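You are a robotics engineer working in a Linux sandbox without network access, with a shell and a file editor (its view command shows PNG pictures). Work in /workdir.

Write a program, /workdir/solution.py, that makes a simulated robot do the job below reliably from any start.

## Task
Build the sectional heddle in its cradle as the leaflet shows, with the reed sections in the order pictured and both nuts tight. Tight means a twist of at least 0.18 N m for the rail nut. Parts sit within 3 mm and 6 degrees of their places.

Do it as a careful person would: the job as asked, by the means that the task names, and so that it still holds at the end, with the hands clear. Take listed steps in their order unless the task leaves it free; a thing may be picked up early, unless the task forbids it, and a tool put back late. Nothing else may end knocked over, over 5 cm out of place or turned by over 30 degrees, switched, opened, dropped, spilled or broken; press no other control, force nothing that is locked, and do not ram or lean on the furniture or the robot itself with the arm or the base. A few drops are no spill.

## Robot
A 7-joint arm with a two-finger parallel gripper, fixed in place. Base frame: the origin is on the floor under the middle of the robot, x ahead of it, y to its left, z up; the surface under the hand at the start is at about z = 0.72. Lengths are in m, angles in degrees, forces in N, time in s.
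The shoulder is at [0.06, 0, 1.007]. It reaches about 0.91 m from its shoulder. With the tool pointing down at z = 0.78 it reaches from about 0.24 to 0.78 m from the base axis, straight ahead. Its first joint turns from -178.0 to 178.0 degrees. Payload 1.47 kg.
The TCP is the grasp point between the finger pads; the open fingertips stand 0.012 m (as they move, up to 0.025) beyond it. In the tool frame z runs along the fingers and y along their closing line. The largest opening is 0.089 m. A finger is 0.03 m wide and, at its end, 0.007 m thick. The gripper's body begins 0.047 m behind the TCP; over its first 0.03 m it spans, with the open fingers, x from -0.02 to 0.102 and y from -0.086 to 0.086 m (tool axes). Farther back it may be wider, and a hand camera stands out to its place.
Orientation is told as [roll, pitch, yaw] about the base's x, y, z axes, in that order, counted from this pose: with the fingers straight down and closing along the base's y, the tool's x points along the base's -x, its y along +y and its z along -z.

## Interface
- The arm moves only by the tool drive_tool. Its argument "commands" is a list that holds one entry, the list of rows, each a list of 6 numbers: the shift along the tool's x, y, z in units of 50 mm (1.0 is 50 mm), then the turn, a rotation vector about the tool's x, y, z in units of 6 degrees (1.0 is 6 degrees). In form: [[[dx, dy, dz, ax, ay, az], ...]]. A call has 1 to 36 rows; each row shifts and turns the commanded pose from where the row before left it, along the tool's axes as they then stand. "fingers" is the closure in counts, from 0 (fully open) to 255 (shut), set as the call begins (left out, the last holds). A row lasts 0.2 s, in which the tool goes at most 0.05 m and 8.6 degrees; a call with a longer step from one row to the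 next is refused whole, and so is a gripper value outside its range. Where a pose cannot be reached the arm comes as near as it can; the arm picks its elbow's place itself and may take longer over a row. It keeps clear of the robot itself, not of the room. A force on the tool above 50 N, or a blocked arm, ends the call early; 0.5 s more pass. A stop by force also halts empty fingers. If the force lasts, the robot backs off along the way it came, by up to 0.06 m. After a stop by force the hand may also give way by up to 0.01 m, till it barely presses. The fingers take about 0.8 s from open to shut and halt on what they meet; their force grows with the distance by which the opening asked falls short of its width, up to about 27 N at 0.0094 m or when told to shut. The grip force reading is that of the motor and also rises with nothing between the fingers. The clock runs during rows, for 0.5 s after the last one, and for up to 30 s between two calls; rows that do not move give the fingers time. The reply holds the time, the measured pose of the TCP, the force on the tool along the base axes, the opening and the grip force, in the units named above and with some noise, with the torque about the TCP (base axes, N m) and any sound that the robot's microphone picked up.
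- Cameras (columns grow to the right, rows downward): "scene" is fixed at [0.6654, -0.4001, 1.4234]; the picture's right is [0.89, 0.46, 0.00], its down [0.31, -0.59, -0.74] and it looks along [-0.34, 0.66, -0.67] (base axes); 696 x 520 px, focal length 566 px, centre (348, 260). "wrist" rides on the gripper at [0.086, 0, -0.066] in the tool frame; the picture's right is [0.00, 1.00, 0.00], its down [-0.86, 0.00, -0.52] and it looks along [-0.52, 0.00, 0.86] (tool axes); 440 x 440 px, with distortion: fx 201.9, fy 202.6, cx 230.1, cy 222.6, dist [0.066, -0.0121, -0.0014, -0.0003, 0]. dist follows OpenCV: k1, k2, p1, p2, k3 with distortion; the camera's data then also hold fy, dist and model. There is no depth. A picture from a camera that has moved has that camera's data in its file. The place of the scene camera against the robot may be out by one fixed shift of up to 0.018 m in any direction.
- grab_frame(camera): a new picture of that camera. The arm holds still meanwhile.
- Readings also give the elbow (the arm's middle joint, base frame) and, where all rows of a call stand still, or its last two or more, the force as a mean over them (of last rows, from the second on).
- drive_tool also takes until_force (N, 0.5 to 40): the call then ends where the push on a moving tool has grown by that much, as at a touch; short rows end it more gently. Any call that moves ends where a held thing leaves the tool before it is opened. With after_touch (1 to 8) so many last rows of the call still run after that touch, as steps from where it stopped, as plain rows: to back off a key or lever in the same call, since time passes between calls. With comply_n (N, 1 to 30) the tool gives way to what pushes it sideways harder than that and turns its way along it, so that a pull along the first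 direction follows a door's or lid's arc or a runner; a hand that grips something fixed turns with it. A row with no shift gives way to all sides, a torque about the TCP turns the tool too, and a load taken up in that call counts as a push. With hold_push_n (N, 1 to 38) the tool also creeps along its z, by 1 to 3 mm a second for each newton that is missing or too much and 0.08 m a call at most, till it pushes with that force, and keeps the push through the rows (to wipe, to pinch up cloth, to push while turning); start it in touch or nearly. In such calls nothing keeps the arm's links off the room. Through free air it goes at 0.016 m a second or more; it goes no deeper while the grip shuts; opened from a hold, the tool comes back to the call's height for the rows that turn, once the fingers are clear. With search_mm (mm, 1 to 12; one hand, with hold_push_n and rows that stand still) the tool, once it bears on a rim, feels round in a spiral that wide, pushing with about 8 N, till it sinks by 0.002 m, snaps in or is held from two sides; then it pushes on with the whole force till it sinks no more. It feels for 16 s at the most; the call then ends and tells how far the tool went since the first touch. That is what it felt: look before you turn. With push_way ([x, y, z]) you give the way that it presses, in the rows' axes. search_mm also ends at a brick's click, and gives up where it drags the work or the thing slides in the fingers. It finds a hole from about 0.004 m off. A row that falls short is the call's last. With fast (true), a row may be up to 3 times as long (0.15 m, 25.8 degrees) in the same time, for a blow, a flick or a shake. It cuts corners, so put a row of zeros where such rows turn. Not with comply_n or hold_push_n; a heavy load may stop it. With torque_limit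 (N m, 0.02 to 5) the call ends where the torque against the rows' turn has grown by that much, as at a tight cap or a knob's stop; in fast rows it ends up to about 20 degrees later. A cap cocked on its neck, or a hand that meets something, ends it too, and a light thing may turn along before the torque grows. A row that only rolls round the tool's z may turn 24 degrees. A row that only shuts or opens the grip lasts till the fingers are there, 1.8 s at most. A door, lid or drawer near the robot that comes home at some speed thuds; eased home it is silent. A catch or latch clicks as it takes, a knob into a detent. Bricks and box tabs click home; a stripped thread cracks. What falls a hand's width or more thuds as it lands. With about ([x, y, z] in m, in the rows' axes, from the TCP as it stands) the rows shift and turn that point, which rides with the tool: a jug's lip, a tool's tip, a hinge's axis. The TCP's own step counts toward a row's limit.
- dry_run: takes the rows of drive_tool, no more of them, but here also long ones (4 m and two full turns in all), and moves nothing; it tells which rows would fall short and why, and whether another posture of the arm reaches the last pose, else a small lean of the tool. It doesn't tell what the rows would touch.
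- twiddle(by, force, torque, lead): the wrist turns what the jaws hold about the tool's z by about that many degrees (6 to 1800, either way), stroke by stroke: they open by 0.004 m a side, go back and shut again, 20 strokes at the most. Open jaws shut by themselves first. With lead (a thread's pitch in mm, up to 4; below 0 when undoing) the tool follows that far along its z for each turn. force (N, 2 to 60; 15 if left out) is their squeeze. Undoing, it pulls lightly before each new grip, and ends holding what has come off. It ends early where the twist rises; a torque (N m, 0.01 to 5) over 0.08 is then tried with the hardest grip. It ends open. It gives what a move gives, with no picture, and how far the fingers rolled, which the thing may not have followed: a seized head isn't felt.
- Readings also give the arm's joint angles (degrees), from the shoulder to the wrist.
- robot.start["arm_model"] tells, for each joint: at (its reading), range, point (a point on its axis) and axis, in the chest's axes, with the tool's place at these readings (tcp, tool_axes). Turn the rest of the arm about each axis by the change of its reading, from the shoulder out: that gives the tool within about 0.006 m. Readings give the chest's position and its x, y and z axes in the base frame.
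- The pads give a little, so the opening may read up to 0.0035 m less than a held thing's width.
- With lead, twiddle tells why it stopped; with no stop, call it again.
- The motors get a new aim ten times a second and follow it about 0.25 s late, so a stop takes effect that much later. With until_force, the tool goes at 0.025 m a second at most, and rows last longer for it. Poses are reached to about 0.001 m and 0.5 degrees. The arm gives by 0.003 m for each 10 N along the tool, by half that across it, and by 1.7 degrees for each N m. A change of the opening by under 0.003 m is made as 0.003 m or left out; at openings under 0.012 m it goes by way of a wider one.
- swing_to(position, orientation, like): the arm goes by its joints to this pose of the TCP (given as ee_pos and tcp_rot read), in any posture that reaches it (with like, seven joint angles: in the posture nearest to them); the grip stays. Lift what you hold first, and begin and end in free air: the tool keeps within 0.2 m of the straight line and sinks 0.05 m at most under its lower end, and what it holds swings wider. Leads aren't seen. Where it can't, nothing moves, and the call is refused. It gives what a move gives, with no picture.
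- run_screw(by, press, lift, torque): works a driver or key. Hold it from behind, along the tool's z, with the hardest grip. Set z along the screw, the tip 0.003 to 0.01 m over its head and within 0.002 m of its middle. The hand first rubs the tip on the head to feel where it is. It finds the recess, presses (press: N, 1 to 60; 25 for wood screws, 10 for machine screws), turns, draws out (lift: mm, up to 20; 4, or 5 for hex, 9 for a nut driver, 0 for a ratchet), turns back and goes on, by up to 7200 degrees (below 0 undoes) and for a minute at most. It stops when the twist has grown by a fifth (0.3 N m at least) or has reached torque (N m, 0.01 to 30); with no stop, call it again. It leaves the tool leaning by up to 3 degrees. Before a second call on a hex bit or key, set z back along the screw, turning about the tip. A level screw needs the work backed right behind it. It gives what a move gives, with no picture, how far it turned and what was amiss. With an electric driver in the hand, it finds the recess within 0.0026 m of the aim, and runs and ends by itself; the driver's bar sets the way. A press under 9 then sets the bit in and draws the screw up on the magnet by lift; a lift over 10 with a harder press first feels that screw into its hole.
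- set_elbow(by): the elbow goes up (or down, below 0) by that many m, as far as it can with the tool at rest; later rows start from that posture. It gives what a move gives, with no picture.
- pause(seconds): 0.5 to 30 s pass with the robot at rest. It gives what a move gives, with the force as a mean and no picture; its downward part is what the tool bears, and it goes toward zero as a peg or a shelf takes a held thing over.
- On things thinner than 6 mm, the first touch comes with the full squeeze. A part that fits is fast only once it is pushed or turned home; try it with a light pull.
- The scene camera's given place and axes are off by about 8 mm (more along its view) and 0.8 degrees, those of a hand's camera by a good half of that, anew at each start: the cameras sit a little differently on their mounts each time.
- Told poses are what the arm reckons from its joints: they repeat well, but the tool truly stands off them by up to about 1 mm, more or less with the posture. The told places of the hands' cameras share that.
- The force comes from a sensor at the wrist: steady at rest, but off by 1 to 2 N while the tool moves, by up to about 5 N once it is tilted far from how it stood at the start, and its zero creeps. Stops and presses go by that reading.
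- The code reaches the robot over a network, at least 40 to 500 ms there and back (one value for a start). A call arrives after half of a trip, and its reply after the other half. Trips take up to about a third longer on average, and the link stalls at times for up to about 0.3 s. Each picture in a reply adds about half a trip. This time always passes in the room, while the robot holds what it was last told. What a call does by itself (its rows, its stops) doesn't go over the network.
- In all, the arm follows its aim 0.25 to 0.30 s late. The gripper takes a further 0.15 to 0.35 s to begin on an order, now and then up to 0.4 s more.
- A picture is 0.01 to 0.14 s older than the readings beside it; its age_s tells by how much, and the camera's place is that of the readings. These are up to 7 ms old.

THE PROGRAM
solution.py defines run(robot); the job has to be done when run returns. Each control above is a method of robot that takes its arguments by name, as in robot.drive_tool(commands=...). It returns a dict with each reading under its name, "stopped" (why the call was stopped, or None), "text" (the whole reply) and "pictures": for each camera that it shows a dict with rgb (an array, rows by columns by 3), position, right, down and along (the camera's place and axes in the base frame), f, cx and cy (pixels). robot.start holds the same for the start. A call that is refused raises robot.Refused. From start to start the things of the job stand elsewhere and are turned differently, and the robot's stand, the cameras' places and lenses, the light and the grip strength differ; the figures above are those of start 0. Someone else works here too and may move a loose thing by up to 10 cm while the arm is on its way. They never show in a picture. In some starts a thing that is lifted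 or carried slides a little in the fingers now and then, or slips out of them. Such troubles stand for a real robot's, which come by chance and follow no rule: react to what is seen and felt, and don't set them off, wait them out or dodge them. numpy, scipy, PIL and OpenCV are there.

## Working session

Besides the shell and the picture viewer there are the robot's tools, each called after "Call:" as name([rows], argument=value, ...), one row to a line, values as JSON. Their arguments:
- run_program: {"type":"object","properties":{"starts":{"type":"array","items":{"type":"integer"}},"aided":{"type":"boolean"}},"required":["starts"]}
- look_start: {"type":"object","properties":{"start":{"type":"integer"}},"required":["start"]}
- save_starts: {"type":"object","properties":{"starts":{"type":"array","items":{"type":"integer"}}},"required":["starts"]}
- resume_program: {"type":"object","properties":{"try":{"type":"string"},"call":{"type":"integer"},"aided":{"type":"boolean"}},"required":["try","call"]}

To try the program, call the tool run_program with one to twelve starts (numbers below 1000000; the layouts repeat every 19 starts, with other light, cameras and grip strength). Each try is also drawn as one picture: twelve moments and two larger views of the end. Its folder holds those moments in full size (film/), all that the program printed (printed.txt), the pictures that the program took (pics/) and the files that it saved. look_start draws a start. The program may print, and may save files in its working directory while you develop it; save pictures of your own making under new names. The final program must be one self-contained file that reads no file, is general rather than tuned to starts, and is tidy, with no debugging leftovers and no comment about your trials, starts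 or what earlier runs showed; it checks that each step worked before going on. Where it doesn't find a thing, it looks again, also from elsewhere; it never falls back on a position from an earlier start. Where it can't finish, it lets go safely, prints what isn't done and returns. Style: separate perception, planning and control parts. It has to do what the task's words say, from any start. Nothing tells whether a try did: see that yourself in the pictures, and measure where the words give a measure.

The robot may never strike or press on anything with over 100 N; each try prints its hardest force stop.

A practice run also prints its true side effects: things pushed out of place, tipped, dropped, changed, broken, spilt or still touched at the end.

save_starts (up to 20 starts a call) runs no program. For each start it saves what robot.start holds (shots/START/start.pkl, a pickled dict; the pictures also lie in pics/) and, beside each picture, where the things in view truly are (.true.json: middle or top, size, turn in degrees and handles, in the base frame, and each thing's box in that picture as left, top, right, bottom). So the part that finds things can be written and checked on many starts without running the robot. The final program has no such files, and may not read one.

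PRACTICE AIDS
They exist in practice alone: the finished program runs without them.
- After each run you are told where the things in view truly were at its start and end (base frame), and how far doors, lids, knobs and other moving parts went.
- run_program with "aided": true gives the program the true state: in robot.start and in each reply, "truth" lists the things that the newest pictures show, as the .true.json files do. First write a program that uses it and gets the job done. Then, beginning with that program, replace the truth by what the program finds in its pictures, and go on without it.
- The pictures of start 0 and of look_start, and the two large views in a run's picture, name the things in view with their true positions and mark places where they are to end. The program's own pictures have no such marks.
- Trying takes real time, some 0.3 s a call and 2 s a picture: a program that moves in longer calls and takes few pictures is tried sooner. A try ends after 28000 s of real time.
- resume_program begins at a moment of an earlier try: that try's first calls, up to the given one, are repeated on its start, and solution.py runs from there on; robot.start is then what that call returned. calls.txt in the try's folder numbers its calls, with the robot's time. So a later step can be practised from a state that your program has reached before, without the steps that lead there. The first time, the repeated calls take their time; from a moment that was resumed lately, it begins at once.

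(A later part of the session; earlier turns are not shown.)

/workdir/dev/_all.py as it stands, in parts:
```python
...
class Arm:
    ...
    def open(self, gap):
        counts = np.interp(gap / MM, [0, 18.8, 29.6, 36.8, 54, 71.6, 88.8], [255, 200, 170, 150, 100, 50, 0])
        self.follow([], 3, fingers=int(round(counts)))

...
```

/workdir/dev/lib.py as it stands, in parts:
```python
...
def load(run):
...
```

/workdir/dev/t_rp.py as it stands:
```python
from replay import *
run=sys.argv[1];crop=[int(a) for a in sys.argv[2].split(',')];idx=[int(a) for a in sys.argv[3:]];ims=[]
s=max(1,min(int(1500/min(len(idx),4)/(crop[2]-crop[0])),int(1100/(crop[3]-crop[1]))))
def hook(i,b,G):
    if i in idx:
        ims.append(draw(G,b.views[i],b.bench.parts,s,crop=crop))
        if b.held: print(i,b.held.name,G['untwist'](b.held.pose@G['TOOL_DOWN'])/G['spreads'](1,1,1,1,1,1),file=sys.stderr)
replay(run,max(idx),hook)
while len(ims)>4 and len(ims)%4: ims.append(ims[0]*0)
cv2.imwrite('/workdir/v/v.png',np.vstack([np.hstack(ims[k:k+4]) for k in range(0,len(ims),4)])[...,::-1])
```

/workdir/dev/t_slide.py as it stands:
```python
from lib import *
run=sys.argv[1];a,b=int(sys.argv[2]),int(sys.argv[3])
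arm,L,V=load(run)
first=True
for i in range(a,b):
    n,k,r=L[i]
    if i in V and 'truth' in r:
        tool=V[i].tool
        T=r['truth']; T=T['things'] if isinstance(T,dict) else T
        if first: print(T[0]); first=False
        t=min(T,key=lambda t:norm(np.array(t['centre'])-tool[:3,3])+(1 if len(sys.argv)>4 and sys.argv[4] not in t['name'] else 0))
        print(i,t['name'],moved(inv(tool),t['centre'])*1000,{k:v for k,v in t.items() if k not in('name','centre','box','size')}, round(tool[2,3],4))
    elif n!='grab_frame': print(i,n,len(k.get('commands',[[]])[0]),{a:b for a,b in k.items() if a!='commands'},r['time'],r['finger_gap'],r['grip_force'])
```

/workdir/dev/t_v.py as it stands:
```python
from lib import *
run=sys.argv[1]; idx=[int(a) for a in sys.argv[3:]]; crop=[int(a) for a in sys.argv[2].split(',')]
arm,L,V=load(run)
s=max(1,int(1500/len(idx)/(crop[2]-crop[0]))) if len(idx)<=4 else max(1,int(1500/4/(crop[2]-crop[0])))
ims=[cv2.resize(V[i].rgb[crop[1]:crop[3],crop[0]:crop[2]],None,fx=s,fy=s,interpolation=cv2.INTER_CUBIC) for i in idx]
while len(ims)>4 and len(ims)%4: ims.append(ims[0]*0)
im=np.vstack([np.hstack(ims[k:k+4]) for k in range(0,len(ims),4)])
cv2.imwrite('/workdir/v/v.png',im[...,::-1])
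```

View /workdir/v/v.png

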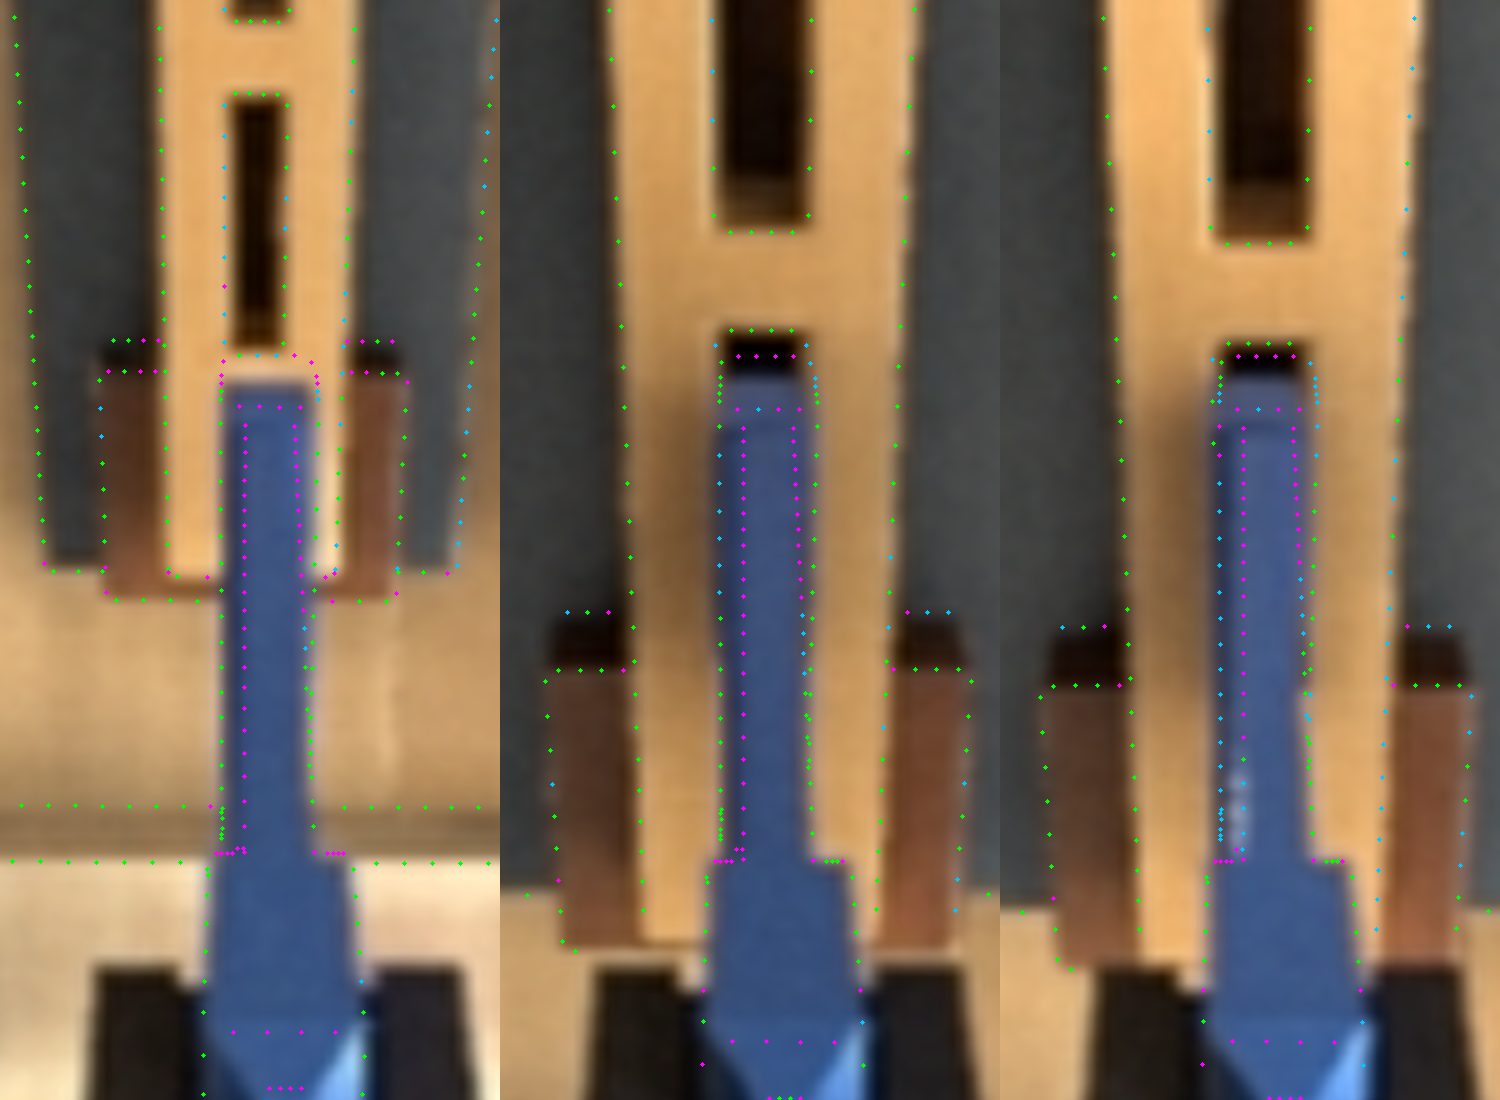

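```bash
cd /workdir; python3 dev/t_slide.py 010_start3 296 308 nut | tail -12; python3 dev/t_slide.py 010_start3 320 331 nut | tail -11; python3 - <<'EOF'
import pickle
L=pickle.load(open('/workdir/runs/010_start3/log.pkl','rb'))
for n,k,r in L:
    if n=='twiddle': print(r['fingers rolled'],r['strokes'],r['time'],r['stopped'],r['ee_pos'],r['tcp_rot'],r['joint angles'][6])
print(L[28][2].keys(), L[29][2].keys(), L[31][2].keys(), L[31][0], L[30][0], L[30][2].keys())
EOF
python3 dev/t_v.py 010_start3 130,120,330,340 292 298 300 302 304 307 318 322
```

```text
296 rail nut [ 1.22 -0.16 20.44] {'yaw': -127.0, 'tilt': 1, 'foot_top_z': [0.872, 0.885]} 0.8995
297 drive_tool 5 {'until_force': 5} 485.3 0.0255 27.7
298 rail nut [ 0.16 -0.01 21.18] {'yaw': -127.0, 'tilt': 1, 'foot_top_z': [0.866, 0.879]} 0.8932
299 twiddle 0 {'by': 1800, 'force': 15, 'torque': 0.26, 'lead': 1.0} 549.1 0.0388 0.1
300 rail nut [-1.93 -0.87 26.84] {'yaw': -155.0, 'tilt': 0, 'foot_top_z': [0.857, 0.869]} 0.8899
301 twiddle 0 {'by': 1800, 'force': 15, 'torque': 0.26, 'lead': 1.0} 611.1 0.0388 0.0
302 rail nut [-1.18 -0.42 25.83] {'yaw': 27.0, 'tilt': 0, 'foot_top_z': [0.855, 0.867]} 0.8869
303 twiddle 0 {'by': 1800, 'force': 15, 'torque': 0.26, 'lead': 1.0} 666.6 0.0388 0.0
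304 rail nut [ 0.59 -1.08 26.76] {'yaw': 14.0, 'tilt': 0, 'foot_top_z': [0.854, 0.866]} 0.8868
305 drive_tool 3 {'fingers': 141} 668.2 0.0388 0.0
306 drive_tool 10 {} 670.9 0.0388 0.2
307 rail nut [ 1.05 -0.27 71.77] {'yaw': 14.0, 'tilt': 0, 'foot_top_z': [0.854, 0.866]} 0.9318
320 rail nut [ 2.35  0.38 19.67] {'yaw': 149.0, 'tilt': 1, 'foot_top_z': [0.871, 0.884]} 0.8977
321 drive_tool 5 {'until_force': 5} 696.5 0.0258 28.1
322 rail nut [ 1.75  0.01 19.68] {'yaw': 149.0, 'tilt': 4, 'foot_top_z': [0.866, 0.88]} 0.8927
323 twiddle 0 {'by': 1800, 'force': 15, 'torque': 0.26, 'lead': 1.0} 761.5 0.0388 0.0
324 rail nut [-1.15  0.39 27.15] {'yaw': 85.0, 'tilt': 0, 'foot_top_z': [0.857, 0.869]} 0.8902
325 twiddle 0 {'by': 1800, 'force': 15, 'torque': 0.26, 'lead': 1.0} 822.6 0.0388 0.1
326 rail nut [-1.4   0.33 26.31] {'yaw': -92.0, 'tilt': 0, 'foot_top_z': [0.855, 0.867]} 0.8873
327 twiddle 0 {'by': 1800, 'force': 15, 'torque': 0.26, 'lead': 1.0} 869.9 0.0388 0.0
328 rail nut [-0.21 -0.94 26.7 ] {'yaw': -113.0, 'tilt': 0, 'foot_top_z': [0.854, 0.866]} 0.8867
329 drive_tool 3 {'fingers': 141} 871.5 0.0388 0.0
330 drive_tool 10 {} 874.2 0.0388 0.1
1110.0 7 549.1 None [0.46, 0.2744, 0.8898] [0.2, 1.3, 59.1] 156.6
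900.0 6 611.1 None [0.4615, 0.2737, 0.8869] [0.6, 1.9, 58.4] 156.8
387.0 6 666.6 the twist at the wrist rose to the torque asked for [0.4613, 0.2742, 0.8867] [-0.5, -0.7, -114.9] -27.9
1150.0 7 761.5 None [0.4594, -0.0334, 0.89] [-0.8, 0.6, 19.7] 155.7
900.0 6 822.6 None [0.4594, -0.0327, 0.8874] [-0.3, 1.0, 19.3] 156.1
400.0 5 869.9 the twist at the wrist rose to the torque asked for [0.4607, -0.0347, 0.8865] [1.4, -0.4, 159.0] 17.8
dict_keys(['stopped', 'text', 'time', 'ee_pos', 'tcp_rot', 'wrist_force', 'mean force', 'ft_torque', 'finger_gap', 'grip_force', 'joint angles', 'elbow', "joints allow a turn about the tool's z of", 'chest position', 'chest axes', 'truth', 'pictures']) dict_keys(['stopped', 'text', 'time', 'ee_pos', 'tcp_rot', 'wrist_force', 'mean force', 'ft_torque', 'finger_gap', 'grip_force', 'joint angles', 'elbow', "joints allow a turn about the tool's z of", 'chest position', 'chest axes', 'truth', 'pictures']) dict_keys(['stopped', 'text', 'time', 'ee_pos', 'tcp_rot', 'wrist_force', 'ft_torque', 'finger_gap', 'grip_force', 'joint angles', 'elbow', "joints allow a turn about the tool's z of", 'chest position', 'chest axes', 'truth', 'pictures']) drive_tool grab_frame dict_keys(['stopped', 'text', 'taken', 'truth', 'pictures'])Traceback (most recent call last):
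  File "/workdir/dev/t_v.py", line 5, in <module>
    ims=[cv2.resize(V[i].rgb[crop[1]:crop[3],crop[0]:crop[2]],None,fx=s,fy=s,interpolation=cv2.INTER_CUBIC) for i in idx]
                    ~^^^
KeyError: 292
```

View /workdir/v/v.png

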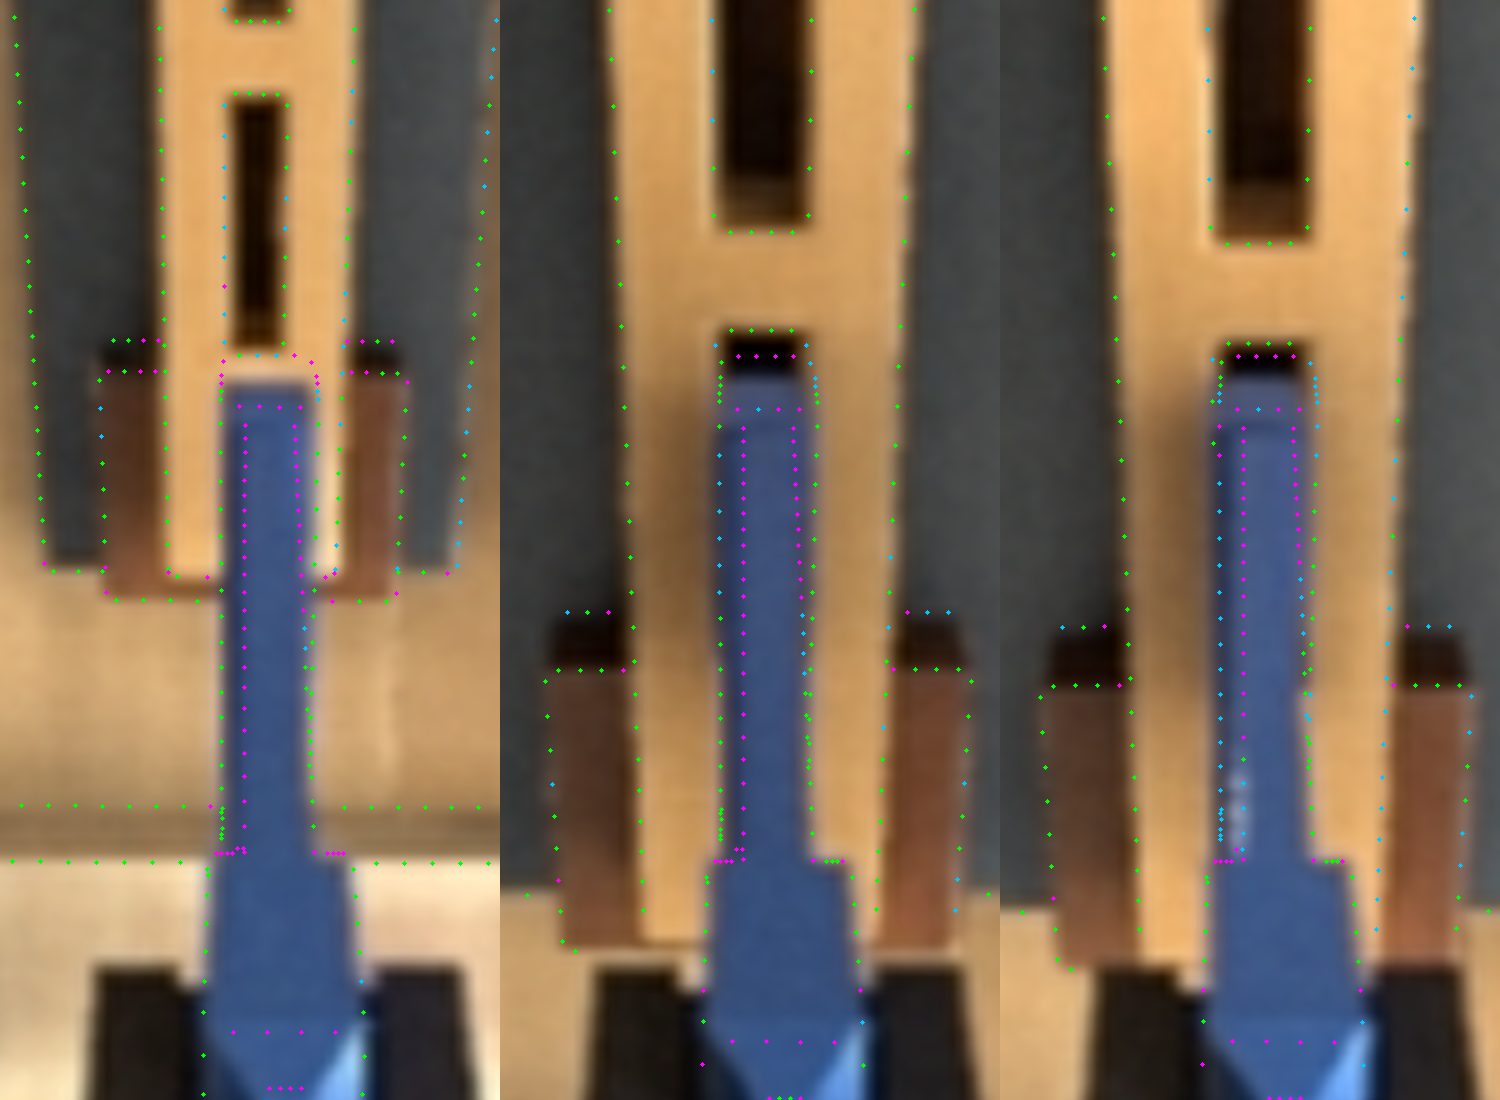

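```bash
cd /workdir; python3 dev/t_rp.py 010_start3 150,130,310,310 274 276 294 298 318 320 322 328
```

```text
Traceback (most recent call last):
  File "/workdir/dev/t_rp.py", line 8, in <module>
    replay(run,max(idx),hook)
    ~~~~~~^^^^^^^^^^^^^^^^^^^
  File "/workdir/dev/replay.py", line 31, in replay
    with contextlib.redirect_stdout(io.StringIO() if quiet else sys.stdout): b.build()
                                                                             ~~~~~~~^^
  File "/workdir/runs/010_start3/solution.py", line 1297, in build
    self.install(min(free, key=lambda part: distance(part.pose, seat.pose)), seat)
    ~~~~~~~~~~~~^^^^^^^^^^^^^^^^^^^^^^^^^^^^^^^^^^^^^^^^^^^^^^^^^^^^^^^^^^^^^^^^^^
  File "/workdir/runs/010_start3/solution.py", line 1270, in install
    arm.move(seat.pose @ hover @ turned @ inv(part.pose), 0.01, rest=3)
    ~~~~~~~~^^^^^^^^^^^^^^^^^^^^^^^^^^^^^^^^^^^^^^^^^^^^^^^^^^^^^^^^^^^
  File "/workdir/runs/010_start3/solution.py", line 1067, in move
    return self.follow(line(self.aim, target, step, self.spin_to(target)), rest, **options)
           ~~~~~~~~~~~^^^^^^^^^^^^^^^^^^^^^^^^^^^^^^^^^^^^^^^^^^^^^^^^^^^^^^^^^^^^^^^^^^^^^
  File "/workdir/runs/010_start3/solution.py", line 1045, in follow
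    self.reply = self.robot.drive_tool(commands=[np.round(steps, 6).tolist()], **options)
                 ~~~~~~~~~~~~~~~~~~~~~^^^^^^^^^^^^^^^^^^^^^^^^^^^^^^^^^^^^^^^^^^^^^^^^^^^
  File "/workdir/dev/replay.py", line 8, in call
    if s.hook: s.hook(s.i)
               ~~~~~~^^^^^
  File "/workdir/dev/replay.py", line 29, in <lambda>
    r.hook=(lambda i:hook(i,b,G)) if hook else None
                     ~~~~^^^^^^^
  File "/workdir/dev/t_rp.py", line 6, in hook
    ims.append(draw(G,b.views[i],b.bench.parts,s,crop=crop))
                      ~~~~~~~^^^
KeyError: 274
```

View /workdir/v/v.png

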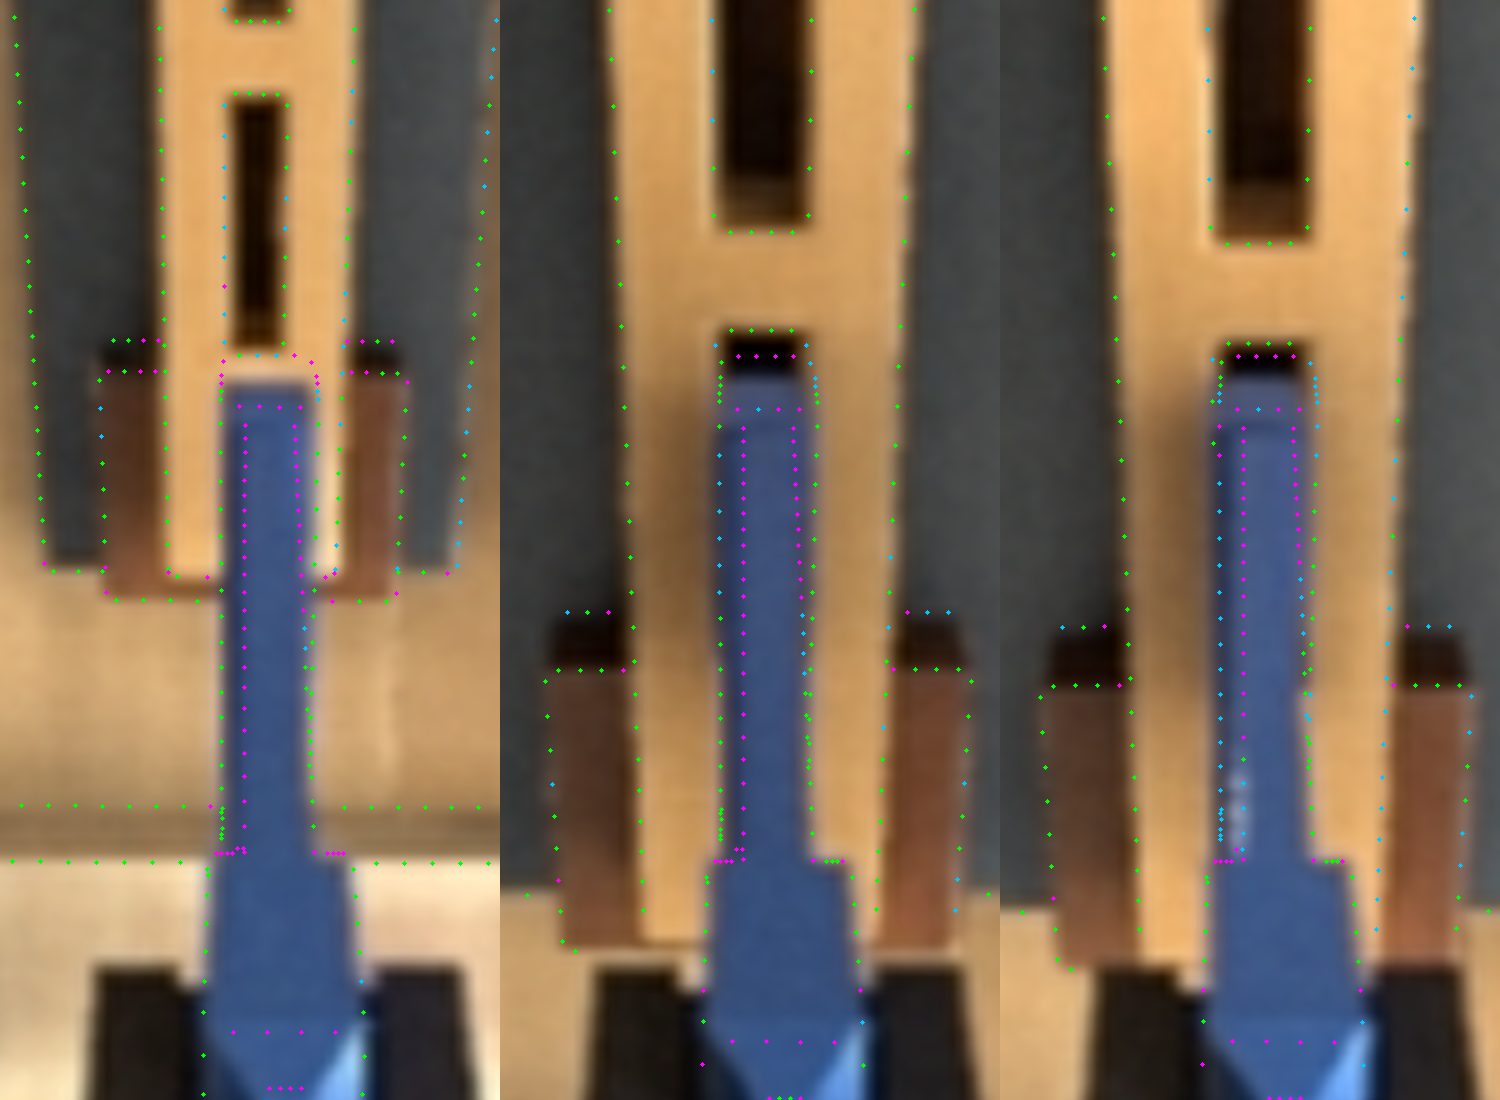

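```bash
cd /workdir; sed -i 's/^s=max(1,min/L=pickle.load(open(f"\/workdir\/runs\/{run}\/log.pkl","rb"));idx=[next(j for j in range(i,len(L)) if L[j][0]=="grab_frame") for i in idx];del L\ns=max(1,min/' dev/t_rp.py; sed -i 's/^arm,L,V=load(run)$/arm,L,V=load(run);idx=[min(j for j in V if j>=i) for i in idx]/' dev/t_v.py; rm v/v.png; python3 dev/t_rp.py 010_start3 170,150,290,290 274 288 294 298 314 320 322 328
```

```text
276 grooved rail [ -62.81   -0.16   28.82    0.71    0.22 -179.98]
288 nut [-0.59 -0.23 27.54  0.16  0.88 -0.03]
294 nut [-0.44 -0.31 27.55  0.12  1.79 -0.03]
298 nut [-0.44 -0.31 27.55  0.12  1.79 -0.03]
314 nut [  0.64  -0.13  26.96   0.03   0.76 -14.8 ]
320 nut [  0.64  -0.15  26.96   0.07   1.58 -14.8 ]
322 nut [  0.64  -0.15  26.96   0.07   1.58 -14.8 ]
328 nut [  0.64  -0.15  26.96   0.07   1.58 -14.8 ]
```

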